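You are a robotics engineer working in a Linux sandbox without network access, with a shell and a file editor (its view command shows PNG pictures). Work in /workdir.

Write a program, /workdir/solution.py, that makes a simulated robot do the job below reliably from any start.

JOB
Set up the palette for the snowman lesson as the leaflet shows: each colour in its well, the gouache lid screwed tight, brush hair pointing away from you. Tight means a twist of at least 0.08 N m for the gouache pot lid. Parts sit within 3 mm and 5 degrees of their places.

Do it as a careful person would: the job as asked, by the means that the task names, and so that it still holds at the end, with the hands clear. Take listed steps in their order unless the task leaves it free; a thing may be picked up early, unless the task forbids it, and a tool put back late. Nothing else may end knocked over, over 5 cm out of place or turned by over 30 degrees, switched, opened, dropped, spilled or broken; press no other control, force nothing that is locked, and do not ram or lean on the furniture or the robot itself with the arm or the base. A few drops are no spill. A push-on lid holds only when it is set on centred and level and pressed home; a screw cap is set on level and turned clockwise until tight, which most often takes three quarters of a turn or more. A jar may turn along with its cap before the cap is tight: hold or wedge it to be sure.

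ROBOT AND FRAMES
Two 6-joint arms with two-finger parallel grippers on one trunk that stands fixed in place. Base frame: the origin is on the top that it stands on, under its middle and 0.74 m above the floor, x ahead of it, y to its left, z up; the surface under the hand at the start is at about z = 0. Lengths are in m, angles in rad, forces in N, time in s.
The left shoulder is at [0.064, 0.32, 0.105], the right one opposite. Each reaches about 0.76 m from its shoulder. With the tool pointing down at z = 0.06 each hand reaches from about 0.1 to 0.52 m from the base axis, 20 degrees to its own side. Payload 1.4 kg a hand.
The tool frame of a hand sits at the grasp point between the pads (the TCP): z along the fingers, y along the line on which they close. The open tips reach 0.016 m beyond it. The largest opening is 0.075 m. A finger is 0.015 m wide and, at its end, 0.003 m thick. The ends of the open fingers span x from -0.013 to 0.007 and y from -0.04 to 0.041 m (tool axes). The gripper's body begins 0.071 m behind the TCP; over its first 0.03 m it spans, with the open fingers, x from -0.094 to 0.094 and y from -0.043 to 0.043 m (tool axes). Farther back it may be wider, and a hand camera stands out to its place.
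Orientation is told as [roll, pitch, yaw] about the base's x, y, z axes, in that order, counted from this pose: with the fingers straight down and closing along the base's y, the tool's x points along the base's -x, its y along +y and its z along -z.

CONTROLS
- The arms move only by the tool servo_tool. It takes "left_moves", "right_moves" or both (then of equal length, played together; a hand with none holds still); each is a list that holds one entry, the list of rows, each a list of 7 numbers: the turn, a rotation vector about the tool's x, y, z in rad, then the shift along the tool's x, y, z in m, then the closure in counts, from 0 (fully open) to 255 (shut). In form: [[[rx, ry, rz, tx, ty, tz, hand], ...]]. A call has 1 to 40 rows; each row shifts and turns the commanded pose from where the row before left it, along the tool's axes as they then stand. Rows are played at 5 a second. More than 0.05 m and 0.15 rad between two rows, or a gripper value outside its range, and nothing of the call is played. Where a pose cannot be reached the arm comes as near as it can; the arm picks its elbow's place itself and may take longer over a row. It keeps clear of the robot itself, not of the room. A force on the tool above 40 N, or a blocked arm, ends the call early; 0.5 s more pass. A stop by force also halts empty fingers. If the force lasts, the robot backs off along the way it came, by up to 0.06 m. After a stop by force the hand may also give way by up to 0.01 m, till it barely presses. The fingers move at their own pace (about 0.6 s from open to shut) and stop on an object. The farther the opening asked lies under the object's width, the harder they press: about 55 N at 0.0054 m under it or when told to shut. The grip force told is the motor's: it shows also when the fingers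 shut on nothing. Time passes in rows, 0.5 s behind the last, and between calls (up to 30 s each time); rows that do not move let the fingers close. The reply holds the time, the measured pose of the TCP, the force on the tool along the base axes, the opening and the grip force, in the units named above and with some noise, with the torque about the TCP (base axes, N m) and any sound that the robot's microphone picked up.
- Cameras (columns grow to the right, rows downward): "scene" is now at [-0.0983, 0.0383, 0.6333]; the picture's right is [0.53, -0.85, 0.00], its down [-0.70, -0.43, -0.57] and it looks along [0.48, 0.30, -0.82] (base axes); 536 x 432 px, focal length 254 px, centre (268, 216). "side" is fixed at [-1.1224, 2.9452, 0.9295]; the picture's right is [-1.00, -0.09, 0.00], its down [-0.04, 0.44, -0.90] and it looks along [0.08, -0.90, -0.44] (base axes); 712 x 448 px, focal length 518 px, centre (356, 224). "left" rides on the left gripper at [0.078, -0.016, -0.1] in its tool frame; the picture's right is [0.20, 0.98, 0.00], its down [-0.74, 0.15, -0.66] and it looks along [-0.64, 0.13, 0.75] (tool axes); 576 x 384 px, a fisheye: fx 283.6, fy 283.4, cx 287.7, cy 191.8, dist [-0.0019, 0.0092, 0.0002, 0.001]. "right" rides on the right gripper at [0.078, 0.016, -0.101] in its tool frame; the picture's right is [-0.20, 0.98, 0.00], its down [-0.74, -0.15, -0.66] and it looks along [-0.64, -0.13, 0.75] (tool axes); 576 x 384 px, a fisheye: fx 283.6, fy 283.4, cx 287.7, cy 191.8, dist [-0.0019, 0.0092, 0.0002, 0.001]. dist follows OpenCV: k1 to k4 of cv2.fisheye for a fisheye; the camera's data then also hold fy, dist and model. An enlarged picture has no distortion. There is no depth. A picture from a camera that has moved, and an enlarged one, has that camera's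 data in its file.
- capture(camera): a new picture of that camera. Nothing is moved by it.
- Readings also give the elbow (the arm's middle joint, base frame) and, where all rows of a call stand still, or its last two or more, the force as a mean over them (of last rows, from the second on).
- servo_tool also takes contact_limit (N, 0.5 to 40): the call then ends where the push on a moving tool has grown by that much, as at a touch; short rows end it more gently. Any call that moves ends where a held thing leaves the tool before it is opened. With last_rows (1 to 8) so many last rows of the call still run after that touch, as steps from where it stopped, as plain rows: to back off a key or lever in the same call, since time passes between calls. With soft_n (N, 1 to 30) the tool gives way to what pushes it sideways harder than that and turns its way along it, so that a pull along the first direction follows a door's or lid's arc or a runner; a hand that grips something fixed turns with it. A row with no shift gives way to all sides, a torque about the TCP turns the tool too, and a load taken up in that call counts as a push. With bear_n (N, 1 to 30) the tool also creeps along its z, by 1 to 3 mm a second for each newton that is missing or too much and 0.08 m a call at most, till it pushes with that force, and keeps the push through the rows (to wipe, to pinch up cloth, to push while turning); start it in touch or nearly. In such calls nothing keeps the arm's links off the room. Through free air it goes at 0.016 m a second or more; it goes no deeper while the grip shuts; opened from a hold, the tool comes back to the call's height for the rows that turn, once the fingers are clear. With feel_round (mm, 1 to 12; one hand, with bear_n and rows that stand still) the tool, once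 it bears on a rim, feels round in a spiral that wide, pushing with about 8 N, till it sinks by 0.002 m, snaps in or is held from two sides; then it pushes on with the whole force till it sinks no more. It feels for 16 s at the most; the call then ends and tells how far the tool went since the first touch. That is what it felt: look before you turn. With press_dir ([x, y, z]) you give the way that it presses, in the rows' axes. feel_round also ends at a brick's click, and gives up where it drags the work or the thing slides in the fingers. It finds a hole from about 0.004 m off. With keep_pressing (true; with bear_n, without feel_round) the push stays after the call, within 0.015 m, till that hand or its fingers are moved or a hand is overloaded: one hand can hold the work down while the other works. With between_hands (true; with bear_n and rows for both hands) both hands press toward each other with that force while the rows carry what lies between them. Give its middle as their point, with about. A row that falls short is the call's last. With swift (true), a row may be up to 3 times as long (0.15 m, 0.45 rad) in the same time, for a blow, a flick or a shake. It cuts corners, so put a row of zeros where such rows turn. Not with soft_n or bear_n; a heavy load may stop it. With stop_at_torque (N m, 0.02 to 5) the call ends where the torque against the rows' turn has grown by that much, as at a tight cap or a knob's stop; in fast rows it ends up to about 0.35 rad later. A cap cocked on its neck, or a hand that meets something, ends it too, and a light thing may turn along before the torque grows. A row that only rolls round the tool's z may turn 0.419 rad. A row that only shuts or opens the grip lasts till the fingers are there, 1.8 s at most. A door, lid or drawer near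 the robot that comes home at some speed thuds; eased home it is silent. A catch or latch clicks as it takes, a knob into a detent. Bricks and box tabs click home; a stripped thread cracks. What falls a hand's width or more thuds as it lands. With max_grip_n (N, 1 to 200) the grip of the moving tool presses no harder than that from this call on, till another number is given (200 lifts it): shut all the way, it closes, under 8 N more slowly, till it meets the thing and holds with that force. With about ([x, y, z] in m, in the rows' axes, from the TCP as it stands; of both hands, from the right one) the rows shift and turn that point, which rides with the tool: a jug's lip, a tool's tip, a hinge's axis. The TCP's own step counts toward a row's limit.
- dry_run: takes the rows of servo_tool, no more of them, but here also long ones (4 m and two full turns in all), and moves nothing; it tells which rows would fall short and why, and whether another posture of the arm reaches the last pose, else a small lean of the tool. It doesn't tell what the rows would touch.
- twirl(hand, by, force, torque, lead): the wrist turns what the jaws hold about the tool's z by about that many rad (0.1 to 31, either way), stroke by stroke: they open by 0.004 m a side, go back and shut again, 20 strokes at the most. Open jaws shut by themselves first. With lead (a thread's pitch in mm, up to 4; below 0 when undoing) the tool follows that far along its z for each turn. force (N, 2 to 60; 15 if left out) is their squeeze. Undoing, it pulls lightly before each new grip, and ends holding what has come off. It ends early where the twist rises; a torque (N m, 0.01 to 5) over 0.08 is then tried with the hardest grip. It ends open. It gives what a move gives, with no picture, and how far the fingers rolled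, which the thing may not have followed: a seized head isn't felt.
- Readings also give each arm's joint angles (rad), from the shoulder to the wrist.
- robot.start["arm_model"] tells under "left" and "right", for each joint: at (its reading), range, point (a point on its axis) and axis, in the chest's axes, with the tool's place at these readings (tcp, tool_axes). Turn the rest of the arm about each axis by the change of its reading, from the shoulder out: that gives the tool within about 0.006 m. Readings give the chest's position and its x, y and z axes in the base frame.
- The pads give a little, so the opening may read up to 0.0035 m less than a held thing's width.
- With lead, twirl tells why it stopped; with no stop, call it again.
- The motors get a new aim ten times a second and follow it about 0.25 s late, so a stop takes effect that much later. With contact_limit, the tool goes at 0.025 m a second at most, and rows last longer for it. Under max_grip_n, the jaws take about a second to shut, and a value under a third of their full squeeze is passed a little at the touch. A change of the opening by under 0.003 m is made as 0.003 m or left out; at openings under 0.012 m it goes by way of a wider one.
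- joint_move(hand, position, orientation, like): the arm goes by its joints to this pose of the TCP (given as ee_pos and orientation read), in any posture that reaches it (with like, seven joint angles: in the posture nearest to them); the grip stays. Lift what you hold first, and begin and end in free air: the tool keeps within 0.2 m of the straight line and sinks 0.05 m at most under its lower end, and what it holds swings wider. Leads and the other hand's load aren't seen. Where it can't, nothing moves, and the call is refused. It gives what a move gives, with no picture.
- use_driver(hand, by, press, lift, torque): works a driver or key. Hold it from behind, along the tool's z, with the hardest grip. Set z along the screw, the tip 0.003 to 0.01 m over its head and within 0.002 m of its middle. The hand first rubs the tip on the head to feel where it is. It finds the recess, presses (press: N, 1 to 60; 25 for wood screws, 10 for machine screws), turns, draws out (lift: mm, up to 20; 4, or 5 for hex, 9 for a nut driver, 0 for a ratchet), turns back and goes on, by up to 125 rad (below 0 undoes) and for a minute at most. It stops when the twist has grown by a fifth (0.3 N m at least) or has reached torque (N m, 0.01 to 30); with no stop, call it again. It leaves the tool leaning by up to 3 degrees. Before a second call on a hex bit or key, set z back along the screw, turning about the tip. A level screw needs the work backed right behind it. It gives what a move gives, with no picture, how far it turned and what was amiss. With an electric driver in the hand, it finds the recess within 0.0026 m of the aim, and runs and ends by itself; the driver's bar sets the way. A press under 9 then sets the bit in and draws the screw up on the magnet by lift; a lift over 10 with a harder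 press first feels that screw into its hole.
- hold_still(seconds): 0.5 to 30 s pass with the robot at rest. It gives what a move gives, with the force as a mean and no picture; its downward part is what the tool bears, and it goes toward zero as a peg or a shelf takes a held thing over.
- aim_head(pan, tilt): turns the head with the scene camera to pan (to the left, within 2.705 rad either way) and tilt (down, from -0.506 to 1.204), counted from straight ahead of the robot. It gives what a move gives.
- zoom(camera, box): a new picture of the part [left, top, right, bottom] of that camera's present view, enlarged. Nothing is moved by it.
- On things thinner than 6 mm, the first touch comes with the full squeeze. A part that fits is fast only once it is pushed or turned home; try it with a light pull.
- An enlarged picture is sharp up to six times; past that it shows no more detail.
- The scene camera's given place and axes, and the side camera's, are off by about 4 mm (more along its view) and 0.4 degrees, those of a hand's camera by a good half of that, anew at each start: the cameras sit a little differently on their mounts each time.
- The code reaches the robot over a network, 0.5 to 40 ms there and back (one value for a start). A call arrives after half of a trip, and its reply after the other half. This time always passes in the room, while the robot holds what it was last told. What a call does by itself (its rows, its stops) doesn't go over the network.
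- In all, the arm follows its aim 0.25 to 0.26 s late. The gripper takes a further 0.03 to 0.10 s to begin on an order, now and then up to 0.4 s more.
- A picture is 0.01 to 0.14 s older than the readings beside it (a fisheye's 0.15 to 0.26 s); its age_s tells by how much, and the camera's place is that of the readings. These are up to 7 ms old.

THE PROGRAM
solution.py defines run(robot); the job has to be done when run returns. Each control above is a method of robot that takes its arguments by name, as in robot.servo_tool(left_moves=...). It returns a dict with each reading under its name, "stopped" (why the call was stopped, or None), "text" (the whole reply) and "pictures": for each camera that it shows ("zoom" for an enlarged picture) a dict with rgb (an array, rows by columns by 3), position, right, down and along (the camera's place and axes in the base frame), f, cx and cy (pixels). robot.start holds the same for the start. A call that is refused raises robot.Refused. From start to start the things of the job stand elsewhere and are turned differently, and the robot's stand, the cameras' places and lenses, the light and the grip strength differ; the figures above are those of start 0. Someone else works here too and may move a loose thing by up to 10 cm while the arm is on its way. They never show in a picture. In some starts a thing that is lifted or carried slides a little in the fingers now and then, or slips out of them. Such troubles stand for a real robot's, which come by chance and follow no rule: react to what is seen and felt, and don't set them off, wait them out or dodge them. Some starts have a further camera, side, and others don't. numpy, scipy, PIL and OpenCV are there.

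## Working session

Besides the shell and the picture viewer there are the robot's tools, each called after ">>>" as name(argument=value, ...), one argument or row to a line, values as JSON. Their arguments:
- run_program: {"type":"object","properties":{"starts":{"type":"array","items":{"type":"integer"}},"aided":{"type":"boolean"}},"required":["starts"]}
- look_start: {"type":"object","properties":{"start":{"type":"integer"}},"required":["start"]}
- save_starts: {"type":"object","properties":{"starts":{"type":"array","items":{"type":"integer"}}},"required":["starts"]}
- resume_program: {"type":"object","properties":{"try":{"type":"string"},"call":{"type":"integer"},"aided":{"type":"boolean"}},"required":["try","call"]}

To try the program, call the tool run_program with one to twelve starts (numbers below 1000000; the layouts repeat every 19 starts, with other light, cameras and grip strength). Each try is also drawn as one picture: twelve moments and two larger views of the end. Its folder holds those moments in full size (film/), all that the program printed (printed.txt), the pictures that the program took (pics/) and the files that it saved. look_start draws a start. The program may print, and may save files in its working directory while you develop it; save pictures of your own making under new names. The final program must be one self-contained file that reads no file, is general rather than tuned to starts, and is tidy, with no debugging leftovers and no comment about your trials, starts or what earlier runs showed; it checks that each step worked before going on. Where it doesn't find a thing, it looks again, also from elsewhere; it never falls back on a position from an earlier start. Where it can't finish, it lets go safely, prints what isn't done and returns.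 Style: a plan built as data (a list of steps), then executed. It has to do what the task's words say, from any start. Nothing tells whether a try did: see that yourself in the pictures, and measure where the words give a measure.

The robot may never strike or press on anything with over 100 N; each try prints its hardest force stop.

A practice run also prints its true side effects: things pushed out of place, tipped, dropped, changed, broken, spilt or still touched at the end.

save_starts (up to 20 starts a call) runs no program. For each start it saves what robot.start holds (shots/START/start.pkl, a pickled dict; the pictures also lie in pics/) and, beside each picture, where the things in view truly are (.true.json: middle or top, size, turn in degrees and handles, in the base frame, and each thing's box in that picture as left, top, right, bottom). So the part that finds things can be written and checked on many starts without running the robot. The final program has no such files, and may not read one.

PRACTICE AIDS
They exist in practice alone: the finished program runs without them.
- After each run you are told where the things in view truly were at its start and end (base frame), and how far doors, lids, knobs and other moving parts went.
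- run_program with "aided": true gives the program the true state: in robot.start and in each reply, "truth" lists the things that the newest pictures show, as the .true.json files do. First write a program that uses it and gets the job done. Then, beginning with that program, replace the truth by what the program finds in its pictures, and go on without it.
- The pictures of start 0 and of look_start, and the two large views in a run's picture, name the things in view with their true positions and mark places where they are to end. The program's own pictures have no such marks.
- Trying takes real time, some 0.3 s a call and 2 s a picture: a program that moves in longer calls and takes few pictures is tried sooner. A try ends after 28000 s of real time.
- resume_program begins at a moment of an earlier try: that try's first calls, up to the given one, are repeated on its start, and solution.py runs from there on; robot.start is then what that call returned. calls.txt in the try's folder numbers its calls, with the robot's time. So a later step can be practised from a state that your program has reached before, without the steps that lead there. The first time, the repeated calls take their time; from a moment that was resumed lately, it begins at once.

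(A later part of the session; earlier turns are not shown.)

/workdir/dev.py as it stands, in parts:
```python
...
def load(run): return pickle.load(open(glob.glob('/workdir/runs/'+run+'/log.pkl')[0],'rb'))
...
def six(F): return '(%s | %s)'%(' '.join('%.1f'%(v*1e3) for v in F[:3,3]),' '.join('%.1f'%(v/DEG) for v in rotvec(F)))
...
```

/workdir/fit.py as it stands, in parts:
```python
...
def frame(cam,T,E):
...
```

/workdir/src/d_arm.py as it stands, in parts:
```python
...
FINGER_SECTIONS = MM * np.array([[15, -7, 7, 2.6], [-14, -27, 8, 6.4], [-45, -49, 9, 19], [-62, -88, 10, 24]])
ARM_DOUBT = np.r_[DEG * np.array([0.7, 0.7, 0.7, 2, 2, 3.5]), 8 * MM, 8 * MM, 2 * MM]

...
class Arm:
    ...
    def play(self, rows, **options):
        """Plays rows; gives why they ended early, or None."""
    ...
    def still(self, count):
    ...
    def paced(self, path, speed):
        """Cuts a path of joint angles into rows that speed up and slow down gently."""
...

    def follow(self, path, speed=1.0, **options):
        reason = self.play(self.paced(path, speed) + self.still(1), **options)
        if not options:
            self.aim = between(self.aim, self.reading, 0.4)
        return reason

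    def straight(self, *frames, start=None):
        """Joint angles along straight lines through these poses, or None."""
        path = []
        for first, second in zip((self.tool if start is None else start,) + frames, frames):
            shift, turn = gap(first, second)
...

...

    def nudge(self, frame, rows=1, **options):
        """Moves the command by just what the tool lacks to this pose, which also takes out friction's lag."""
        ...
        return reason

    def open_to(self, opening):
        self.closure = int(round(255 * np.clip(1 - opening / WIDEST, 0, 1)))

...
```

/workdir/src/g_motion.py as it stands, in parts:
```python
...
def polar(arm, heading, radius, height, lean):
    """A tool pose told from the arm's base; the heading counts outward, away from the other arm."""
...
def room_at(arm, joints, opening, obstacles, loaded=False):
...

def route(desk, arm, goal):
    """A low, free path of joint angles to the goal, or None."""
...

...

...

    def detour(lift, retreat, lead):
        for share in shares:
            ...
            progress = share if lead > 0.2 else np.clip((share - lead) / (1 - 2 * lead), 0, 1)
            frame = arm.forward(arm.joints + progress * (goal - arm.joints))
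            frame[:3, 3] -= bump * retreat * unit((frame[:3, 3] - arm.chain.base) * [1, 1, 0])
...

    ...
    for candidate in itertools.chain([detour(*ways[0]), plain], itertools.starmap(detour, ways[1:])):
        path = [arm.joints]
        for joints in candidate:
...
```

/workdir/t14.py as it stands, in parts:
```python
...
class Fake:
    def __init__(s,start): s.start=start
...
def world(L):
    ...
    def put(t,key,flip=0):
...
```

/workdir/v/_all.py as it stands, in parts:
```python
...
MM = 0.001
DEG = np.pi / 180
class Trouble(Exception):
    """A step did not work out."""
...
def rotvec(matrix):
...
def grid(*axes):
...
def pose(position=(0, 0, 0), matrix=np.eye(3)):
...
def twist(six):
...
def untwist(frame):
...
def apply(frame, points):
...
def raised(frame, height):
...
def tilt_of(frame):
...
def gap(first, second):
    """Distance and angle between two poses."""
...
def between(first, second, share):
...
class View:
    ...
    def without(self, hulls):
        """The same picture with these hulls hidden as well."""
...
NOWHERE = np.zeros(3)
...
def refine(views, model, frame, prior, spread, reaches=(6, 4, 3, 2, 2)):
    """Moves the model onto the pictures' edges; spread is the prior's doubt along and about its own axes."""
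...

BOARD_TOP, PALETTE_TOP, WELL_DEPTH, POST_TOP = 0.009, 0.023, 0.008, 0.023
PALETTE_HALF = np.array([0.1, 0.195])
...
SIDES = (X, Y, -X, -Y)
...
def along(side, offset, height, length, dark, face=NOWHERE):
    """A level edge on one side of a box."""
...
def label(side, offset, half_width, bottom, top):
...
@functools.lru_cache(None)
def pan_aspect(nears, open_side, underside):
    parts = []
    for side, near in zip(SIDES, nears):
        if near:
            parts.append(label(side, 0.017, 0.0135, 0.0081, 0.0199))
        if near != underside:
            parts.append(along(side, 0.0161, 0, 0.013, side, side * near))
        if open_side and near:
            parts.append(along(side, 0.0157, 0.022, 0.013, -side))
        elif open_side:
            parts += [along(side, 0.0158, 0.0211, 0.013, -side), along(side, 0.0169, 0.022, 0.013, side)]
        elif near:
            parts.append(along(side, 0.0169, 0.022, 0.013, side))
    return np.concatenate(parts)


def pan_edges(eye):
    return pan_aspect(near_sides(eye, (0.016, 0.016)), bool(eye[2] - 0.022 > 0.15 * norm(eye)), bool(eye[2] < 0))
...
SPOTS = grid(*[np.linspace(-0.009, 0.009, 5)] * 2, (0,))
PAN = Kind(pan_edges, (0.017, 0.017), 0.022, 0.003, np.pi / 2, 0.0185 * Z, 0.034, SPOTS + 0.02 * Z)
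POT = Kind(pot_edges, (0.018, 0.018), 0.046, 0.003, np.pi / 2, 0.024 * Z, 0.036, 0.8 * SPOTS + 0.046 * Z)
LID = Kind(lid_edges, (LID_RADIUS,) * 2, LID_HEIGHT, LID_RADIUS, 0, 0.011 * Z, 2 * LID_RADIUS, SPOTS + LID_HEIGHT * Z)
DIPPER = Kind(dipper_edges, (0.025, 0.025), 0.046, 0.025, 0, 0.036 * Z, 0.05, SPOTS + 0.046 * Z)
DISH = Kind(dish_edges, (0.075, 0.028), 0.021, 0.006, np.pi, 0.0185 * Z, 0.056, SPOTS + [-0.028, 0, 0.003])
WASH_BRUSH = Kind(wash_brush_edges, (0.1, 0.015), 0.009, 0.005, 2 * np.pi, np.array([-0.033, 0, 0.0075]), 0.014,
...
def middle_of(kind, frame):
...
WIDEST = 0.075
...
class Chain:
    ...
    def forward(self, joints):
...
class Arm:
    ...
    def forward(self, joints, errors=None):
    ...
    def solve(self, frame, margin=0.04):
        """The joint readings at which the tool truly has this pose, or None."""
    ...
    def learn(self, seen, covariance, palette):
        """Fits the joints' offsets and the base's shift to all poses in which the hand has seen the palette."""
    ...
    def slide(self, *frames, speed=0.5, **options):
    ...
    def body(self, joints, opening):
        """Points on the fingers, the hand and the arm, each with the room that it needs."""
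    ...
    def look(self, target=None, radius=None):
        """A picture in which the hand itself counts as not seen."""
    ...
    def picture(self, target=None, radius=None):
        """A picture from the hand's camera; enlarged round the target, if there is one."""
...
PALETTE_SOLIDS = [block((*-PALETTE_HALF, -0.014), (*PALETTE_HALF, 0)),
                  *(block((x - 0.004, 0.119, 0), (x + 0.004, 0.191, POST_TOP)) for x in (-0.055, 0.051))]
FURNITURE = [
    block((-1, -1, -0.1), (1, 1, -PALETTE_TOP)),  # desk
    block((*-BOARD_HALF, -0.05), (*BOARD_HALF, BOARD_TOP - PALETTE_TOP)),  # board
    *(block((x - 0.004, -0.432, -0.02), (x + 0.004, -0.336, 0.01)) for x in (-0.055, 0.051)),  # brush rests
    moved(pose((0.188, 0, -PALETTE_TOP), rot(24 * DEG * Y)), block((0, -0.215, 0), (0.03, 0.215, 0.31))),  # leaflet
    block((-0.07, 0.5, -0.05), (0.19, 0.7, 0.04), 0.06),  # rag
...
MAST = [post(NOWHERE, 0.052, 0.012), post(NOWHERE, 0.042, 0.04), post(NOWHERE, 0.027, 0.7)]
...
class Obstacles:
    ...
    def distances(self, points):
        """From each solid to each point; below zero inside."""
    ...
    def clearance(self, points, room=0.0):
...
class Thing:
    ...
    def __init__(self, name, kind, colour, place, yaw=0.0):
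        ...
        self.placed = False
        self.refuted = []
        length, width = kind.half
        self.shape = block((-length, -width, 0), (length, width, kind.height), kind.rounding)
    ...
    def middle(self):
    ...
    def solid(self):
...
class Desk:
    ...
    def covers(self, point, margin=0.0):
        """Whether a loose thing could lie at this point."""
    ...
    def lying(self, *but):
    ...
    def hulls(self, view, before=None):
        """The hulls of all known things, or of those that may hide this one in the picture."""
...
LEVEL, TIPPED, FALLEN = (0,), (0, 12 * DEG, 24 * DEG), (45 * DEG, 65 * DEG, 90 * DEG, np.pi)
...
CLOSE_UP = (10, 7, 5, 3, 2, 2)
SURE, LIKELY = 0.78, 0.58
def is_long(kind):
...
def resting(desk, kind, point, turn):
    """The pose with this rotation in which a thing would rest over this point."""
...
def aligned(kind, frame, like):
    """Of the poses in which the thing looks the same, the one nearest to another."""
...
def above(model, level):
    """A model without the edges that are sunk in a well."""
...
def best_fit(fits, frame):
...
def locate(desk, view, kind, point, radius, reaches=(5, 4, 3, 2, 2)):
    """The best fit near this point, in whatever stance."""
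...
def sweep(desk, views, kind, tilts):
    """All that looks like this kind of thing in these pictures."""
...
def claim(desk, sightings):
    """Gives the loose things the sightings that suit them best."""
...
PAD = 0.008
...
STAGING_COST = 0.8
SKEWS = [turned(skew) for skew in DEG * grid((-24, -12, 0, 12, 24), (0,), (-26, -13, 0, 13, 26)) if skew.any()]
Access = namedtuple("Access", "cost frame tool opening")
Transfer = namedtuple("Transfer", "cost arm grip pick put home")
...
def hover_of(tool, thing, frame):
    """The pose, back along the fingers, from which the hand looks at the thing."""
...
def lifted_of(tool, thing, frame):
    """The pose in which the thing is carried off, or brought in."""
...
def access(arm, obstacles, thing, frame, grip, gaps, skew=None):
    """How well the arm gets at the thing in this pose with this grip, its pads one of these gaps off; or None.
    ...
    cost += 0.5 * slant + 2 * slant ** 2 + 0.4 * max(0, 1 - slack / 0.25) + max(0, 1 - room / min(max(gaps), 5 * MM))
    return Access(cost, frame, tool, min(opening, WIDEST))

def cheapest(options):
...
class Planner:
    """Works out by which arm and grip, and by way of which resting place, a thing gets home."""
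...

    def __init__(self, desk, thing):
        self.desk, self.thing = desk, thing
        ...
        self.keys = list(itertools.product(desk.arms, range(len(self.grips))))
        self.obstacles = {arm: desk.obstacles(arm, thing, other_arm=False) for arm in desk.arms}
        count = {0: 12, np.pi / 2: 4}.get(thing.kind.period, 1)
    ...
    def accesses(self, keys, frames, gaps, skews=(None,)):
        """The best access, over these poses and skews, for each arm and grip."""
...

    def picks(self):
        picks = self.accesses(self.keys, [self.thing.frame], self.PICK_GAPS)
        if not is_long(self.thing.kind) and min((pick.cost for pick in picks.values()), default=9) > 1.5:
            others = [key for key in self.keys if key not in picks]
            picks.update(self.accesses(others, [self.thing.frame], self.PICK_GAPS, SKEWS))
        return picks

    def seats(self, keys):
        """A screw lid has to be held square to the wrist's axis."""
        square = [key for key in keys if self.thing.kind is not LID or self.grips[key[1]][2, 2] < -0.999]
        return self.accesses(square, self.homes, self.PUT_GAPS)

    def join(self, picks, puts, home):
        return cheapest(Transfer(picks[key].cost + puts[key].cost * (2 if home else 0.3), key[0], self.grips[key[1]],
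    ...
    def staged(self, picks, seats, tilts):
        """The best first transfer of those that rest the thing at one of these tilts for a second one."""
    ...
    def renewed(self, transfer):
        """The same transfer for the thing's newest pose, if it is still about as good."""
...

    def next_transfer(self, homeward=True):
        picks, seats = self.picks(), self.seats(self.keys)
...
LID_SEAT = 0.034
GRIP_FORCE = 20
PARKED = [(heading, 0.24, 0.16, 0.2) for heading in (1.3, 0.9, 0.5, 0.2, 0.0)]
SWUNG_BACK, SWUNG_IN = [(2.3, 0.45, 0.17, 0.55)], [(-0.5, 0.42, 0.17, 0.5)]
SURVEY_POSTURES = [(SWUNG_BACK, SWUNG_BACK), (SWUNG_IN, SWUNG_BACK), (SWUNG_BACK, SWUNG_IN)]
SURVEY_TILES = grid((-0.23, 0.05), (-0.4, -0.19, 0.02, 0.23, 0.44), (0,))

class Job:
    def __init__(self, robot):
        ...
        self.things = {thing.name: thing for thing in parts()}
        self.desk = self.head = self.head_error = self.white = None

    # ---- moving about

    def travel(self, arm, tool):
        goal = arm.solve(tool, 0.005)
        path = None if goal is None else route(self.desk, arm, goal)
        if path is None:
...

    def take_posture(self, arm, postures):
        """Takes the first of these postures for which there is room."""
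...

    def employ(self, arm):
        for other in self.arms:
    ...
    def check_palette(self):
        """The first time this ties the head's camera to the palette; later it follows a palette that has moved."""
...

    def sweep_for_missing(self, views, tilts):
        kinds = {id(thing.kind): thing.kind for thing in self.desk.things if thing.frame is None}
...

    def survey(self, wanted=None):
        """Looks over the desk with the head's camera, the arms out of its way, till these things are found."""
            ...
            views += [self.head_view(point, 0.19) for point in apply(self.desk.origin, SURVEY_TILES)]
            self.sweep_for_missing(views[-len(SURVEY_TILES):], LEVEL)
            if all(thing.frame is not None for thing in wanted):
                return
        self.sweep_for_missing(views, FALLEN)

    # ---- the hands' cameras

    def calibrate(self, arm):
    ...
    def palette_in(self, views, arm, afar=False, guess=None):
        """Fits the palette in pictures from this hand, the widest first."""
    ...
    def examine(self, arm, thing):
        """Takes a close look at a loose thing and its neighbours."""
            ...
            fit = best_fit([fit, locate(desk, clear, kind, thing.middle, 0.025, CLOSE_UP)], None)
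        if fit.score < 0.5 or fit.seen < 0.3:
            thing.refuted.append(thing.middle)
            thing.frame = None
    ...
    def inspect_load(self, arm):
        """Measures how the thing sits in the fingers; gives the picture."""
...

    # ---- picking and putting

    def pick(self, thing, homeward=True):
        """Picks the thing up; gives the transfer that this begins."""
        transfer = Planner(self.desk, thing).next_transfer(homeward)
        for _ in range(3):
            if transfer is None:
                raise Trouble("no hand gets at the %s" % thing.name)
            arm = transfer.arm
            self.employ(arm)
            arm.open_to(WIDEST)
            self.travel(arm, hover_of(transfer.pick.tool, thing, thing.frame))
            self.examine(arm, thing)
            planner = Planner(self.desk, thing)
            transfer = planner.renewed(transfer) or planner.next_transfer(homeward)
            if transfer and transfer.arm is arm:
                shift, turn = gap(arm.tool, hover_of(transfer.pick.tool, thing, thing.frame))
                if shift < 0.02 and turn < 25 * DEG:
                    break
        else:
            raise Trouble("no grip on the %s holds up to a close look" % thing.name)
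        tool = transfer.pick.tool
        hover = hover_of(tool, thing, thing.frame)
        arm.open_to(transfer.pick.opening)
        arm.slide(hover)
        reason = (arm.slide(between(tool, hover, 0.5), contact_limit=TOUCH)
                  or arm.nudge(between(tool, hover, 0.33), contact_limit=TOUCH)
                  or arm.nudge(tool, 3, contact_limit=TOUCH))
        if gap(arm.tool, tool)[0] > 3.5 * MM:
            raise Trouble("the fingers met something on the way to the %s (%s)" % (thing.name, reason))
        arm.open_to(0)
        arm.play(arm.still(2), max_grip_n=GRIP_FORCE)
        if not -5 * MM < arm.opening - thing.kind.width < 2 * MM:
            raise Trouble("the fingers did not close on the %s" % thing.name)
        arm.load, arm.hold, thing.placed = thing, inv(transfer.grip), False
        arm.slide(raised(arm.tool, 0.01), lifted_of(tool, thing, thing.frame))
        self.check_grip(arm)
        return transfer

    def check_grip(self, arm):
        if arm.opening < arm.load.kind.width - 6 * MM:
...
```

```bash
cd /workdir
python - <<'E'
import re
p='/workdir/src/d_arm.py'; s=open(p).read()
a=s.index('    def follow(self'); b=s.index('    def straight(self')
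s=s[:a]+'''    def follow(self, path, speed=1.0, **options):
        """Goes along a path. A steady lag is allowed for from then on; the scatter of single moves is averaged."""
        reason = self.play(self.paced(path, speed) + self.still(1), **options)
        lag = untwist(inv(self.aim) @ self.reading)
        self.aim = self.aim @ twist(lag - 0.65 * np.clip(lag, -SCATTER, SCATTER))
        return reason

'''+s[b:]
a=s.index('    def nudge(self'); b=s.index('    def open_to(self')
s=s[:a]+s[b:]
s=s.replace("ARM_DOUBT = np.r_[DEG * np.array([0.7, 0.7, 0.7, 2, 2, 3.5]), 8 * MM, 8 * MM, 2 * MM]","ARM_DOUBT = np.r_[DEG * np.array([1, 1.5, 2, 3, 2.5, 3.5]), 5 * MM, 5 * MM, 1.5 * MM]\nSCATTER = np.repeat([1.2 * MM, 0.4 * DEG], 3)")
open(p,'w').write(s)
E
cat t14.py; ls runs/009*/ runs/005*/ runs/010_start38; python - <<'E'
import pickle
T=pickle.load(open('/workdir/truth.pkl','rb'))
for L in range(19):
    print(L,[(x['name'].split()[-3 if 'pan' in x['name'] else -1],x['centre'],x['yaw'],x['tilt']) for x in T[L].values() if x['tilt']>3])
E
```

```text
from dev import *
import pickle,time,sys
T=pickle.load(open('truth.pkl','rb'))
OFF={0:0,1:0,4:0,6:0,7:-.1,9:-.1,15:-.35,2:-.4,3:-.4,8:-.4,11:-.4,14:-.4,17:-.4,5:-.5,10:-.5,12:-.5,16:-.5,18:-.5,13:-.6}
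class Fake:
    def __init__(s,start): s.start=start
NAMES=['leaf green','lemon','orange','ochre','turquoise','cobalt','violet','grey','sienna','red','rose','black']
def world(L):
    st=pickle.load(open('shots/%d/start.pkl'%L,'rb')); arms=[Arm(Fake(st),s) for s in('left','right')]
    P=pose((.35,.285+OFF[L],PALETTE_TOP)); th=[]
    def put(t,key,flip=0):
        x=[v for n,v in T[L].items() if key in n]
        if not x: return
        x=x[0]; R=rot(x['yaw']*DEG*Z); c=np.array(x['centre'])
        if x['tilt']>3:
            l=apply(inv(P),c); out=min([(abs(l[0]+.17),-X),(abs(l[0]-.17),X),(abs(l[1]-.45),Y)],key=lambda a:a[0])[1]
            R=rot(np.cross(Z,out)*x['tilt']*DEG)@R
        t.frame=pose(c-R[:,2]*t.kind.height/2,R)
    for n,w in zip(NAMES,PAN_WELLS): t=Thing(n,PAN,(0,0,0),(*w,-.008)); put(t,n+' '); th.append(t)
    t=Thing('dish',DISH,(0,0,0),(*DISH_WELL,-.008),-np.pi/2); t.frame=pose((.3,.015+OFF[L],.009),rot(0*Z)); put(t,'dish'); th.append(t)
    t=Thing('pot',POT,(0,0,0),(*POT_WELL,-.008)); put(t,'pot'); th.append(t)
    t=Thing('dipper',DIPPER,(0,0,0),(*DIPPER_WELL,-.008)); put(t,'dipper'); th.append(t)
    t=Thing('teal',WASH_BRUSH,(0,0,0),(0,.171,.0155)); t.frame=pose((.35,-.075+OFF[L],.025)); th.append(t)
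    t=Thing('redb',ROUND_BRUSH,(0,0,0),(0,.13,.014)); t.frame=pose((.35,-.13+OFF[L],.023)); th.append(t)
    return Desk(P,th,arms)
if __name__=='__main__':
  for L in map(int,sys.argv[1:]) if sys.argv[1:] else range(19):
    d=world(L); out=[]; t0=time.time()
    for t in d.things:
        if t.frame is None: out.append(t.name[:4]+':?'); continue
        o=''
        for k in range(3):
            p=Planner(d,t); tr=p.next_transfer()
            if tr is None: o+='NONE'; break
            sl=lambda a:np.arccos(-a.tool[2,2])/DEG
            o+='%s%.0f/%.0f'%(tr.arm.side[0],sl(tr.pick),sl(tr.put))+('*' if gap(tr.pick.tool,tr.pick.frame@tr.grip)[1]>.01 else '')+('!%.1f'%tr.pick.cost if tr.pick.cost>1.5 else '')
            if tr.home: break
            t.frame=tr.put.frame; o+='>'
        out.append(t.name[:4]+':'+o)
        t.frame=d.palette@t.home
    print(L,OFF[L],' '.join(out),'%.0fs'%(time.time()-t0))
runs/005_start2/:
calls.txt
film
film.png
log.pkl
pics
printed.txt
solution.py

runs/009_start2/:
calls.txt
extra.pkl
film
film.png
log.pkl
pics
printed.txt
solution.py

runs/010_start38:
calls.txt
extra.pkl
film
film.png
log.pkl
pics
printed.txt
solution.py
0 [('pot', [0.143, 0.434, 0.026], -79.0, 62)]
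1 [('black', [0.474, 0.744, 0.017], 0.0, 25)]
2 [('grey', [0.526, 0.207, 0.019], -45.0, 22), ('black', [0.357, 0.346, 0.017], -93.0, 24)]
3 [('turquoise', [0.348, 0.34, 0.019], 28.0, 25), ('pot', [0.163, 0.244, 0.028], -20.0, 16)]
4 []
5 [('turquoise', [0.508, 0.245, 0.016], 0.0, 24)]
6 []
7 [('rose', [0.17, 0.324, 0.017], 3.0, 26), ('pot', [0.168, 0.444, 0.029], 116.0, 19)]
8 [('lemon', [0.528, 0.289, 0.018], 66.0, 21), ('turquoise', [0.459, 0.341, 0.019], 37.0, 22), ('cobalt', [0.165, 0.284, 0.016], 22.0, 23), ('grey', [0.317, 0.347, 0.017], 166.0, 18)]
9 [('turquoise', [0.53, 0.448, 0.017], -22.0, 19), ('violet', [0.172, 0.274, 0.018], 33.0, 20)]
10 [('ochre', [0.503, 0.243, 0.018], -167.0, 23), ('grey', [0.527, 0.107, 0.018], -27.0, 21)]
11 [('ochre', [0.514, 0.341, 0.019], 141.0, 22), ('black', [0.384, 0.345, 0.017], 1.0, 25)]
12 [('lemon', [0.53, 0.208, 0.017], 16.0, 20)]
13 []
14 [('lemon', [0.504, 0.339, 0.019], 144.0, 24)]
15 [('green', [0.162, 0.297, 0.016], 144.0, 14), ('turquoise', [0.53, 0.196, 0.017], 59.0, 18), ('rose', [0.168, 0.238, 0.016], 0.0, 22)]
16 [('lemon', [0.327, 0.25, 0.016], -171.0, 21), ('turquoise', [0.527, 0.16, 0.018], 66.0, 22), ('violet', [0.167, -0.186, 0.017], 40.0, 16), ('grey', [0.527, 0.221, 0.018], -113.0, 22), ('rose', [0.174, -0.047, 0.018], 56.0, 21)]
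17 []
18 [('red', [0.523, 0.245, 0.017], 11.0, 21)]
```

```bash
cd /workdir && python - <<'E'
def sub(p,a,b,n=1):
    p='/workdir/src/'+p+'.py'; s=open(p).read(); assert a in s,(p,a); open(p,'w').write(s.replace(a,b) if n==0 else s.replace(a,b,n))
def cut(p,a,b,new):
    p='/workdir/src/'+p+'.py'; s=open(p).read(); i=s.index(a); j=s.index(b,i) if b else len(s); open(p,'w').write(s[:i]+new+s[j:])
sub('c_shapes','0.009, 0.023, 0.008, 0.023','0.009, 0.023, 0.009, 0.023')
cut('c_shapes','def pan_aspect','def pan_edges','''def pan_aspect(nears, open_side, underside):
    parts = []
    for side, near in zip(SIDES, nears):
        if near:
            parts.append(label(side, 0.017, 0.0137, 0.0081, 0.0199))
        if near != underside:
            parts.append(along(side, 0.0161, 0, 0.013, side, side * near))
        if open_side:
            parts.append(along(side, 0.0157, 0.022, 0.013, -side))
        if near != open_side:
            parts.append(along(side, 0.017, 0.022, 0.013, NOWHERE))
    return np.concatenate(parts)


''')
sub('c_shapes','np.pi / 2, 0.0185 * Z, 0.034','np.pi / 2, 0.0195 * Z, 0.034')
sub('c_shapes','np.pi, 0.0185 * Z, 0.056','np.pi, 0.0195 * Z, 0.056')
sub('e_desk','        self.refuted = []\n','        self.refuted, self.missed = [], []\n')

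cut('g_motion','def route(','    def detour','''def route(desk, arm, start, goal):
    """A low, free path of joint angles from the start to the goal, or None."""
    obstacles = desk.obstacles(arm)
    opening = arm.opening if arm.load else max(arm.opening, WIDEST * (1 - arm.closure / 255))

    def room(joints):
        return room_at(arm, joints, opening, obstacles, arm.load is not None)

    first, last = arm.forward(start), arm.forward(goal)
    needed = min(0.009, room(start) - 1 * MM, room(goal) - 1 * MM)
    shares = np.linspace(0, 1, 5 + int(np.abs((goal - start) * [30, 20, 20, 12, 12, 9]).max()))[1:-1]
    plain = [start + share * (goal - start) for share in shares]

''')
sub('g_motion','arm.joints + progress * (goal - arm.joints)','start + progress * (goal - start)')
sub('g_motion','path = [arm.joints]','path = [start]')
s=open('/workdir/src/g_motion.py').read().rstrip('\n')+'''


def way_to(desk, arm, goal):
    """A route from where the arm is, if need be by way of a high posture; or None."""
    path = route(desk, arm, arm.joints, goal)
    for share, radius, lean in grid((0.5, 0, 1), (0.28, 0.38), (0.3, 0.6)):
        if path is not None:
            break
        heading = arm.sign * (arm.joints + share * (goal - arm.joints))[0]
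        stop = arm.solve(polar(arm, heading, radius, 0.16, lean))
        if stop is not None and room_at(arm, stop, WIDEST, desk.obstacles(arm), arm.load is not None) > 0.015:
            legs = route(desk, arm, arm.joints, stop), route(desk, arm, stop, goal)
            path = None if None in legs else legs[0] + legs[1]
    return path


'''
open('/workdir/src/g_motion.py','w').write(s+'\n'*0)

sub('h_grasps','(-26, -13, 0, 13, 26)','(-36, -24, -12, 0, 12, 24, 36)')
sub('h_grasps','''    return Access(cost, frame''','''    cost += sum(shift < 0.015 and turn < 25 * DEG for shift, turn in (gap(tool, other) for other in thing.missed))
    return Access(cost, frame''')
cut('h_grasps','    def picks(self)','    def join(','''    def picks(self):
        picks = self.accesses(self.keys, [self.thing.frame], self.PICK_GAPS)
        if not is_long(self.thing.kind) and min((pick.cost for pick in picks.values()), default=9) > 1.5:
            others = [key for key in self.keys if key not in picks]
            picks.update(self.accesses(others, [self.thing.frame], self.PICK_GAPS, SKEWS))
        return picks

    def seats(self, keys):
        """A screw lid has to be held square to the wrist's axis."""
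        square = [key for key in keys if self.thing.kind is not LID or self.grips[key[1]][2, 2] < -np.cos(6 * DEG)]
        return self.accesses(square, self.homes, self.PUT_GAPS)

''')
cut('h_grasps','    def next_transfer',None,'''    def next_transfer(self, homeward, holder=None):
        """The best next transfer; with a holder, one that goes on from its present grip."""
        if holder is None:
            picks = self.picks()
        else:
            self.grips.append(inv(holder.hold))
            picks = {(holder, -1): Access(0.0, self.thing.frame, holder.tool, holder.opening)}
        direct = self.join(picks, self.seats(picks), True) if homeward else None
        if not picks or direct and direct.cost < cheapest(picks.values()).cost + STAGING_COST + 0.6:
            return direct
        picks = dict(sorted(picks.items(), key=lambda item: item[1].cost)[:12])
        seats = dict(sorted(self.seats(self.keys).items(), key=lambda item: item[1].cost)[:16])
        return cheapest([direct, self.staged(picks, seats, LEVEL)]) or self.staged(picks, seats, (np.pi / 2,))


def lying_on(desk, thing):
    """The loose things that lean on this one."""
    lifted = apply(raised(thing.frame, 0.012), grid(*(np.linspace(-half, half, 5) for half in thing.kind.half),
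                                                    (0, thing.kind.height)))
    return [other for other in desk.lying(thing) if not other.placed and other.middle[2] > thing.middle[2] + 4 * MM
            and tilt_of(other.frame) > 30 * DEG and Obstacles([other.solid()]).clearance(lifted) < 1 * MM]


def hindrance(desk, thing):
    """A loose neighbour without which a hand would get at the thing, or None."""
    near = [other for other in desk.lying(thing) if not other.placed and norm(other.middle - thing.middle) < 0.13]
    near.sort(key=lambda other: norm(other.middle - thing.middle))
    for others in [[other] for other in near[:4]] + [near[:3]] * (len(near) > 1):
        if Planner(desk, thing, others).picks():
            return next((other for other in others if Planner(desk, other).picks()), None)
    return None


''')
sub('h_grasps','def __init__(self, desk, thing):','def __init__(self, desk, thing, ignored=()):')
sub('h_grasps','desk.obstacles(arm, thing, other_arm=False)','desk.obstacles(arm, thing, *ignored, other_arm=False)')

sub('i_job','''        path = None if goal is None else route(self.desk, arm, goal)''','''        path = None if goal is None else way_to(self.desk, arm, goal)''')
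sub('i_job','GRIP_FORCE = 20\n','GRIP_FORCE, TOUCH_FORCE, LID_TORQUE = 20, 8, 0.14\nATTEMPTS = 9\nSEARCH = MM * np.array([[0, 0, 0], [0, 0, 0], [1, 0, 0], [-1, 0, 0], [0, 1, 0], [0, -1, 0]])\n')
sub('i_job','self.desk = self.head = self.head_error = self.white = None\n','self.desk = self.head = self.head_error = self.white = None\n        self.palette_doubted = False\n')
sub('i_job','''    # ---- the hands' cameras
''','''    def find(self, thing):
        """Looks for a thing with the head's camera, and then from close by with the hands'."""
        self.survey([thing])
        for arm, (heading, radius) in itertools.product(self.arms, SCOUTING):
            if thing.frame is not None:
                return
            tool = polar(arm, heading, radius, 0.16, 0.25)
            if self.desk.covers(tool[:3, 3], 0.05) and self.has_room(arm, tool):
                self.employ(arm)
                self.travel(arm, tool)
                view = arm.look()
                self.sweep_for_missing([view.without(self.desk.hulls(view))], LEVEL + FALLEN, [thing])
        if thing.frame is None:
            thing.refuted.clear()
            raise Trouble("the %s is nowhere to be seen" % thing.name)

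    # ---- the hands' cameras
''')
sub('i_job','SURVEY_TILES =','SCOUTING = grid(np.arange(-1.6, 2.1, 0.6), (0.2,)).tolist() + grid(np.arange(1.4, -1.1, -0.4), (0.37,)).tolist()\nSURVEY_TILES =')
cut('i_job','    def take_posture','    def employ','''    def has_room(self, arm, tool):
        joints = arm.solve(tool)
        return joints is not None and room_at(arm, joints, WIDEST, self.desk.obstacles(arm)) > 0.015

    def take_posture(self, arm, postures):
        """Takes the first of these postures for which there is room."""
        for posture in postures:
            tool = polar(arm, *posture)
            if gap(arm.tool, tool)[0] < 0.03:
                return
            if self.has_room(arm, tool):
                return self.travel(arm, tool)

    def back_off(self, arm):
        """Gets a hand out from between things; it keeps only what it has a known hold on."""
        if arm.load is not None and arm.opening < arm.load.kind.width - 6 * MM:
            arm.load.frame, arm.load = None, None
        if arm.load is None and arm.closure == 255:
            arm.open_to(arm.opening + 6 * MM)
            arm.play(arm.still(1))
        tool = arm.tool
        way = Z if arm.load else -tool[:3, 2]
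        for height in (0.1, 0.085, 0.07):
            path = arm.straight(pose((height - tool[2, 3]) / max(way[2], 0.6) * way) @ tool)
            if tool[2, 3] < height - 0.01 and path is not None:
                arm.follow(path, 0.4)
                return

''')
cut('i_job','    def sweep_for_missing','    def survey','''    def sweep_for_missing(self, views, tilts, wanted):
        kinds = {id(thing.kind): thing.kind for thing in wanted if thing.frame is None}
        claim(self.desk, [sighting for kind in kinds.values() if tilts != FALLEN or not is_long(kind)
                          for sighting in sweep(self.desk, views, kind, tilts)])

''')
sub('i_job','self.sweep_for_missing(views[-len(SURVEY_TILES):], LEVEL)','self.sweep_for_missing(views[-len(SURVEY_TILES):], LEVEL, wanted)')
sub('i_job','self.sweep_for_missing(views, FALLEN)','self.sweep_for_missing(views, FALLEN, wanted)')
sub('i_job','''        if fit.score < 0.5 or fit.seen < 0.3:
''','''        middle = middle_of(kind, fit.frame)
        if fit.score < 0.5 or fit.seen < 0.3 or any(norm(other.middle - middle) < 0.012 for other in desk.lying(thing)):
''')
cut('i_job','    # ---- picking and putting',None,'''    # ---- picking and putting

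    def approach(self, thing, homeward):
        """Brings a hand over the thing; gives the transfer that holds up to a close look."""
        transfer = Planner(self.desk, thing).next_transfer(homeward)
        for _ in range(3):
            if transfer is None:
                break
            arm = transfer.arm
            self.employ(arm)
            arm.open_to(WIDEST)
            self.travel(arm, hover_of(transfer.pick.tool, thing, thing.frame))
            self.examine(arm, thing)
            planner = Planner(self.desk, thing)
            transfer = planner.renewed(transfer) or planner.next_transfer(homeward)
            if transfer and transfer.arm is arm:
                shift, turn = gap(arm.tool, hover_of(transfer.pick.tool, thing, thing.frame))
                if shift < 0.02 and turn < 25 * DEG:
                    return transfer
        return None

    def pick(self, thing, transfer):
        arm, tool = transfer.arm, transfer.pick.tool
        hover = hover_of(tool, thing, thing.frame)
        thing.missed.append(tool)
        arm.open_to(transfer.pick.opening)
        arm.slide(hover)
        arm.slide(between(tool, hover, 0.5), speed=0.4)
        arm.slide(tool, speed=0.12, contact_limit=TOUCH_FORCE)
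        if gap(arm.tool, tool)[0] > 3.5 * MM:
            raise Trouble("the fingers met something on the way to the %s" % thing.name)
        arm.open_to(0)
        arm.play(arm.still(2), max_grip_n=GRIP_FORCE)
        if not -5 * MM < arm.opening - thing.kind.width < 0.3 * thing.kind.width:
            raise Trouble("the fingers did not close on the %s" % thing.name)
        arm.load, arm.hold, thing.placed = thing, inv(transfer.grip), False
        arm.slide(raised(arm.tool, 0.01), lifted_of(tool, thing, thing.frame))
        self.check_grip(arm)
        thing.missed.pop()

    def check_grip(self, arm):
        if arm.opening < arm.load.kind.width - 6 * MM:
            raise Trouble("the %s has slipped out of the fingers" % arm.load.name)

    def release(self, arm):
        """Opens a little and draws the fingers back."""
        thing, tool = arm.load, arm.tool
        thing.frame = tool @ arm.hold
        arm.open_to(max(arm.opening, thing.kind.width) + 2 * Planner.PUT_GAPS[0])
        arm.play(arm.still(1))
        arm.load = None
        hover = hover_of(tool, thing, thing.frame)
        arm.slide(between(tool, hover, 0.45), speed=0.4)
        arm.open_to(WIDEST)
        arm.slide(hover)

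    def carry(self, arm, frame):
        """Brings the load over this pose and looks whether it can still be set down there; gives the picture."""
        thing, hold = arm.load, arm.hold
        self.travel(arm, lifted_of(frame @ inv(hold), thing, frame))
        self.check_grip(arm)
        view = self.inspect_load(arm)
        self.check_hold(arm, hold, frame)
        return view

    def check_hold(self, arm, hold, frame):
        thing = arm.load
        shift, turn = gap(hold, arm.hold)
        if (shift > 5 * MM or turn > 6 * DEG) and not access(arm, self.desk.obstacles(arm), thing, frame, inv(arm.hold),
                                                             Planner.PUT_GAPS, lenient=True):
            raise Trouble("the %s has shifted in the fingers" % thing.name)

    def rest(self, arm, frame):
        """Sets the load down at a resting place."""
        thing = arm.load
        self.carry(arm, frame)
        tool = frame @ inv(arm.hold)
        arm.slide(raised(tool, 0.02), raised(tool, 0.008))
        arm.slide(raised(tool, -0.008), speed=0.04, contact_limit=5)
        self.check_grip(arm)
        self.release(arm)
        thing.frame = resting(self.desk, thing.kind, thing.middle, frame[:3, :3])

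    def line_up(self, arm, home):
        """Carries the load to its place; gives the palette's pose as this hand sees it."""
        desk = self.desk
        close = self.carry(arm, desk.palette @ home)
        views = [arm.look(), close]
        fit = self.palette_in(views, arm)
        if fit.score < 0.6:
            fit = self.palette_in(views, arm, True)
        if fit.score < 0.6 or gap(fit.frame, desk.palette)[0] > 0.012:
            self.palette_doubted = True
            raise Trouble("the palette is not where it was seen")
        seen = inv(arm.tool) @ fit.frame
        arm.learn(seen, fit.covariance, desk.palette)
        return arm.tool @ seen

    def take_aim(self, arm, palette, home, height):
        """Holds the load at this height over its place till it is seen to be steady; gives the palette's pose."""
        desk, thing = self.desk, arm.load
        for _ in range(4):
            hold = arm.hold
            arm.slide(raised(palette @ home, height) @ inv(hold), speed=0.2)
            self.check_grip(arm)
            view = self.inspect_load(arm)
            palette = refine([view.without(desk.hulls(view))], palette_edges, palette, palette,
                             np.repeat([1 * MM, 0.15 * DEG], 3), (8, 5, 3, 2, 2)).frame
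            self.check_hold(arm, hold, palette @ home)
            if norm(apply(hold, thing.skin) - apply(arm.hold, thing.skin), axis=1).max() < 2 * MM:
                break
        return palette

    def insert(self, arm, home, depth):
        """Lowers the load into its place, whose rim it meets at this height over home."""
        def over(height):
            return raised(palette @ home, depth + height) @ inv(arm.hold)

        palette = self.line_up(arm, home)
        arm.slide(over(0.016))
        for attempt, offset in enumerate(SEARCH):
            if attempt % 2 == 0:
                palette = self.take_aim(arm, palette, home, depth + 0.006)
            arm.slide(pose(offset) @ over(0.003), speed=0.1)
            arm.slide(pose(offset) @ over(-0.005), speed=0.05, contact_limit=TOUCH_FORCE)
            self.check_grip(arm)
            if arm.tool[2, 3] < over(-0.0028)[2, 3]:
                arm.slide(over(-depth - 0.0012), speed=0.06, contact_limit=TOUCH_FORCE)
                return
            arm.slide(over(0.006), speed=0.2)
        self.palette_doubted = True
        raise Trouble("the %s does not go into its place" % arm.load.name)

    def is_home(self, thing, frame, palette):
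        home = palette @ thing.home
        shift, turn = gap(aligned(thing.kind, frame, home), home)
        return shift < 2.5 * MM and turn < 4 * DEG

    def confirm(self, arm, thing):
        """Checks from the hand that the thing sits in its place."""
        desk, kind = self.desk, thing.kind
        view = arm.look(thing.middle, 0.06 + kind.half[0])
        palette = self.palette_in([view], arm).frame
        view = view.without(desk.hulls(view, thing))
        home = aligned(kind, palette @ thing.home, thing.frame)
        fit = refine([view], above(kind.edges, 1.5 * MM - thing.home[2, 3]), home, home,
                     np.repeat([2 * MM, 2 * DEG], 3), (6, 4, 3, 2, 2))
        if fit.score < SURE:
            fit = best_fit([fit, locate(desk, view, kind, thing.middle, 0.02, CLOSE_UP)], None)
        thing.frame = desk.palette @ inv(palette) @ fit.frame if fit.score > 0.45 else None
        thing.placed = thing.frame is not None and self.is_home(thing, fit.frame, palette)
        if not thing.placed:
            raise Trouble("the %s does not sit in its place" % thing.name)

    def screw_on(self, arm, home):
        """Sets the lid on the pot and turns it till it is tight."""
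        raise NotImplementedError

    def advance(self, thing, homeward=True):
        """Makes one transfer: home if the grip allows it, else to a resting place."""
        desk = self.desk
        arm = next((arm for arm in self.arms if arm.load is thing), None)
        transfer = None
        if arm is None:
            if thing.frame is None:
                self.find(thing)
            for other in lying_on(desk, thing):
                return self.advance(other, False)
            transfer = self.approach(thing, homeward)
            if transfer is None:
                other = hindrance(desk, thing) if homeward else None
                if other is None:
                    raise Trouble("no hand gets at the %s" % thing.name)
                return self.advance(other, False)
            arm = transfer.arm
            self.pick(thing, transfer)
        if transfer is None or transfer.pick.askew or arm.opening > thing.kind.width + 1 * MM:
            self.inspect_load(arm)
            transfer = Planner(desk, thing).next_transfer(homeward, arm)
            if transfer is None:
                raise Trouble("the %s cannot be set down with this grip" % thing.name)
        home = inv(desk.palette) @ transfer.put.frame
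        if not transfer.home:
            return self.rest(arm, transfer.put.frame)
        if thing.kind is LID:
            return self.screw_on(arm, home)
        self.insert(arm, home, (POST_TOP if is_long(thing.kind) else 0) - home[2, 3])
        self.release(arm)
        self.confirm(arm, thing)

    def recover(self):
        for arm in self.arms:
            self.back_off(arm)

    def place(self, name):
        thing = self.things[name]
        for _ in range(ATTEMPTS):
            try:
                if self.palette_doubted:
                    self.palette_doubted = False
                    for arm in self.arms:
                        self.take_posture(arm, PARKED)
                    self.check_palette()
                for arm in self.arms:
                    if arm.load not in (None, thing):
                        self.advance(arm.load, False)
                self.advance(thing)
            except Trouble as trouble:
                print("%s: %s" % (name, trouble))
                self.recover()
            if thing.placed:
                return
        raise Trouble("the %s is not in its place" % name)
''')
sub('h_grasps','"cost frame tool opening"','"cost frame tool opening askew"')
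sub('h_grasps','return Access(cost, frame, tool, min(opening, WIDEST))','return Access(cost, frame, tool, min(opening, WIDEST), skew is not None)')
sub('h_grasps','holder.tool, holder.opening)','holder.tool, holder.opening, False)')
sub('i_job','''access(arm, self.desk.obstacles(arm), thing, frame, inv(arm.hold),
                                                             Planner.PUT_GAPS, lenient=True)''','''access(arm, self.desk.obstacles(arm), thing, frame, inv(arm.hold),
                                                             Planner.PUT_GAPS)''')
E
sed -i 's/p.next_transfer()/p.next_transfer(True)/; s/-\.008/-.009/g' t14.py; python t14.py 1 7 8 9
```

```text
1 0 leaf:l0/0 lemo:l30/30>l0/0 oran:l0/0 ochr:l10/10 turq:l20/20 coba:l0/0 viol:l0/0 grey:l10/10 sien:l0/0 red:l0/0 rose:l0/0 blac:NONE dish:l0/0 pot:l0/0 dipp:l20/20 teal:l10/10 redb:l20/20 6s
7 -0.1 leaf:l0/0 lemo:l30/30>l0/0 oran:l0/0 ochr:l10/10 turq:l0/0 coba:l0/0 viol:l0/0 grey:l10/10 sien:l0/0 red:l0/0 rose:NONE blac:l10/10 dish:l10/10 pot:l19/0 dipp:r10/10 teal:l40/40 redb:r0/0>l0/0 8s
8 -0.4 leaf:l20/20 lemo:l22/40>r0/0 oran:r0/0 ochr:l0/0 turq:l8/10*>r0/0 coba:NONE viol:r0/0 grey:l5/20>r0/0 sien:l10/10 red:l0/0 rose:r0/0 blac:l0/0>r0/0 dish:r0/0 pot:r0/0 dipp:r10/10 teal:r10/10 redb:r0/0 11s
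9 -0.1 leaf:l0/0 lemo:l20/20 oran:l0/0 ochr:l10/10 turq:l23/40>l0/0 coba:l0/0 viol:NONE grey:l10/10 sien:l0/0 red:l0/0 rose:l0/0 blac:l0/0 dish:l10/10 pot:l0/0 dipp:r10/10 teal:l40/40 redb:r0/0>l0/0 7s
```

```bash
cd /workdir && cat > t20.py <<'E'
from t14 import *
import collections
for L,name in((1,'black'),(7,'rose'),(8,'cobalt'),(9,'violet')):
    d=world(L)
    for t in d.things:
        if t.name==name: break
        t.frame=d.palette@t.home
    p=Planner(d,t); why=collections.Counter(); best=[]
    for arm,i in p.keys:
      for skew in [np.eye(4)]+SKEWS:
        tool=t.frame@p.grips[i]@pose(PAD*Z)@skew@pose(-PAD*Z)
        across=apply(inv(tool)@t.frame,t.skin)[:,1]; tool,w=tool@pose((across.min()+across.max())/2*Y),np.ptp(across)
        if np.arccos(-tool[2,2])>52*DEG: continue
        hv=hover_of(tool,t,t.frame); js=[arm.solve(s) for s in(tool,between(tool,hv,.35),hv,lifted_of(tool,t,t.frame))]
        if any(j is None for j in js): why[arm.side,'ik',tuple(j is None for j in js)]+=1; continue
        worst=[]
        for k,j in enumerate(js):
            pts,room=arm.body(j,w+.007); D=p.obstacles[arm].distances(pts)-room; a,b=np.unravel_index(D.argmin(),D.shape); worst.append((round(D.min()*1e3,1),k,int(a),int(b)))
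        best.append((min(worst),arm.side,(rotvec(skew)/DEG).round(),round(np.arccos(-tool[2,2])/DEG)))
    print(L,name,six(t.frame),dict(why))
    for b in sorted(best,key=lambda b:-b[0][0])[:5]: print('   ',b)
print(len(FURNITURE),len(PALETTE_SOLIDS),len(MAST))
E
python t20.py
```

```text
1 black (474.0 739.4 7.0 | -25.0 0.0 0.0) {('left', 'ik', (True, True, True, True)): 1202, ('left', 'ik', (False, False, False, True)): 8, ('left', 'ik', (True, True, False, True)): 4, ('left', 'ik', (True, False, False, True)): 4, ('left', 'ik', (False, False, True, True)): 2, ('left', 'ik', (True, True, False, False)): 1, ('right', 'ik', (True, True, True, True)): 1290}
    ((np.float64(8.3), 0, 0, 7), 'left', array([12.,  0.,  0.]), 37)
    ((np.float64(6.6), 0, 0, 7), 'left', array([24.,  0., 12.]), 39)
    ((np.float64(6.3), 0, 1, 86), 'left', array([24.,  0., 24.]), 37)
    ((np.float64(5.9), 0, 1, 223), 'left', array([0., 0., 0.]), 45)
    ((np.float64(5.0), 0, 1, 86), 'left', array([12.,  0., 12.]), 36)
7 rose (174.8 324.0 7.1 | -0.7 -26.0 2.9) {('left', 'ik', (False, False, True, True)): 200, ('left', 'ik', (False, True, True, True)): 60, ('left', 'ik', (False, False, False, True)): 56, ('left', 'ik', (False, False, True, False)): 19, ('left', 'ik', (True, True, True, True)): 413, ('left', 'ik', (True, False, True, True)): 2, ('right', 'ik', (True, True, True, True)): 1208, ('right', 'ik', (False, False, False, True)): 6, ('right', 'ik', (True, True, False, True)): 6, ('right', 'ik', (True, False, False, True)): 6, ('right', 'ik', (True, False, False, False)): 1}
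    ((np.float64(10.9), 0, 1, 0), 'left', array([24.,  0.,  0.]), 26)
    ((np.float64(10.2), 0, 1, 0), 'left', array([24.,  0.,  0.]), 17)
    ((np.float64(9.8), 0, 1, 86), 'left', array([-24.,   0.,   0.]), 8)
    ((np.float64(9.8), 0, 1, 0), 'left', array([24.,  0.,  0.]), 8)
    ((np.float64(9.7), 0, 1, 80), 'left', array([-24.,   0.,   0.]), 11)
8 cobalt (169.3 284.0 5.9 | -4.4 -22.7 21.7) {('left', 'ik', (False, False, True, True)): 229, ('left', 'ik', (False, False, False, True)): 77, ('left', 'ik', (False, False, True, False)): 16, ('left', 'ik', (False, True, True, True)): 55, ('left', 'ik', (True, True, True, True)): 439, ('left', 'ik', (True, False, True, True)): 2, ('right', 'ik', (True, True, True, True)): 1152, ('right', 'ik', (False, False, False, True)): 14, ('right', 'ik', (False, False, True, True)): 5, ('right', 'ik', (True, True, False, True)): 3, ('right', 'ik', (False, True, True, True)): 1, ('right', 'ik', (True, False, False, False)): 1}
    ((np.float64(9.2), 0, 15, 217), 'left', array([12.,  0., 12.]), 32)
    ((np.float64(8.6), 0, 1, 17), 'left', array([-12.,   0.,  12.]), 27)
    ((np.float64(8.3), 0, 1, 0), 'left', array([12.,  0., 24.]), 24)
    ((np.float64(8.2), 0, 1, 0), 'left', array([24.,  0.,  0.]), 29)
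    ((np.float64(8.1), 0, 1, 0), 'left', array([ 0.,  0., 36.]), 37)
9 violet (175.8 274.0 7.7 | -5.8 -19.4 32.7) {('left', 'ik', (False, False, True, True)): 192, ('left', 'ik', (False, False, False, True)): 56, ('left', 'ik', (False, False, True, False)): 15, ('left', 'ik', (False, True, True, True)): 53, ('left', 'ik', (True, True, True, True)): 425, ('left', 'ik', (True, False, True, True)): 3, ('left', 'ik', (True, True, False, True)): 1, ('right', 'ik', (True, True, True, True)): 1137, ('right', 'ik', (False, False, False, True)): 10, ('right', 'ik', (True, False, False, True)): 2, ('right', 'ik', (True, True, False, True)): 3, ('right', 'ik', (False, False, True, True)): 5, ('right', 'ik', (True, False, False, False)): 3, ('right', 'ik', (False, True, True, True)): 3, ('right', 'ik', (True, True, False, False)): 2}
    ((np.float64(13.6), 0, 1, 0), 'left', array([-12.,   0.,  36.]), 37)
    ((np.float64(12.7), 0, 1, 0), 'left', array([12.,  0., 24.]), 5)
    ((np.float64(12.2), 0, 27, 56), 'left', array([ 12.,   0., -36.]), 29)
    ((np.float64(12.2), 0, 1, 0), 'left', array([ 0.,  0., 24.]), 33)
    ((np.float64(12.1), 0, 15, 215), 'left', array([  0.,   0., -24.]), 17)
8 3 3
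```

```bash
cd /workdir && cat > t21.py <<'E'
from t14 import *
for L,name in((1,'black'),(7,'rose'),(8,'cobalt'),(9,'violet')):
    d=world(L)
    for t in d.things:
        if t.name==name: break
        t.frame=d.palette@t.home
    p=Planner(d,t); pk=p.picks()
    print(L,[(k[0].side,k[1]//36,k[1]%36*10-180,round(a.cost,1),a.askew) for k,a in pk.items()])
    for arm,i in p.keys:
      for skew in [None]+SKEWS:
        a=access(arm,p.obstacles[arm],t,t.frame,p.grips[i],p.PICK_GAPS,skew)
        if a: print('ok',i,a.cost)
E
python t21.py | head -30; grep -n "def solve" -A10 src/d_arm.py; python -c "
from t14 import *
d=world(7); print(d.arms[0].chain.limits, d.arms[0].chain.rest)"
```

```text
1 [('left', 1, 70, np.float64(1.6), False), ('left', 1, 50, np.float64(2.5), True), ('left', 1, 60, np.float64(2.0), True)]
ok 59 2.544310675135213
ok 59 2.552563283544025
ok 60 2.499542912363503
ok 60 1.962404301088723
ok 60 2.0715599528062993
ok 60 2.9523632190254405
ok 60 2.623347071684851
ok 60 2.7437723185183627
ok 60 3.1135860586661224
ok 61 1.6263996318348939
ok 61 2.727461576278078
ok 61 2.727292509650809
ok 61 2.7528537148588232
ok 61 3.346072406478897
7 [('left', 0, -50, np.float64(0.9), False)]
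ok 13 0.923619126275608
ok 13 2.162864665895789
ok 13 1.8408210476675397
ok 13 2.5438569819831987
ok 13 3.0538717908226674
ok 13 2.62629855656162
ok 13 1.8685531545708938
ok 13 2.1422936134873747
ok 13 2.866317460199339
ok 13 2.8190546717832046
ok 13 2.7383028544408816
ok 14 2.0985204301312432
ok 14 2.656875703741812
ok 14 2.777225167150726
132:    def solve(self, frame, margin=0.04):
133-        """The joint readings at which the tool truly has this pose, or None."""
134-        joints = self.chain.inverse(pose(-self.errors[6:]) @ frame)
135-        if joints is None:
136-            return None
137-        joints = joints - self.errors[:6]
138-        low, high = self.chain.limits.T
139-        inside = (joints > low + margin) & (joints < high - margin)
140-        return joints if inside.all() and joints[2] > 6 * margin else None
141-
142-    def learn(self, seen, covariance, palette):
[[-2.58309  3.01942]
 [-1.53589  2.05949]
 [ 0.03491  3.05433]
 [-1.53589  1.53589]
 [ 0.03491  3.10669]
 [-2.05949  2.05949]] [-1.08385  0.36861  1.40726  1.35944  1.57882 -1.08263]Exception ignored on flushing sys.stdout:
BrokenPipeError: [Errno 32] Broken pipe
```

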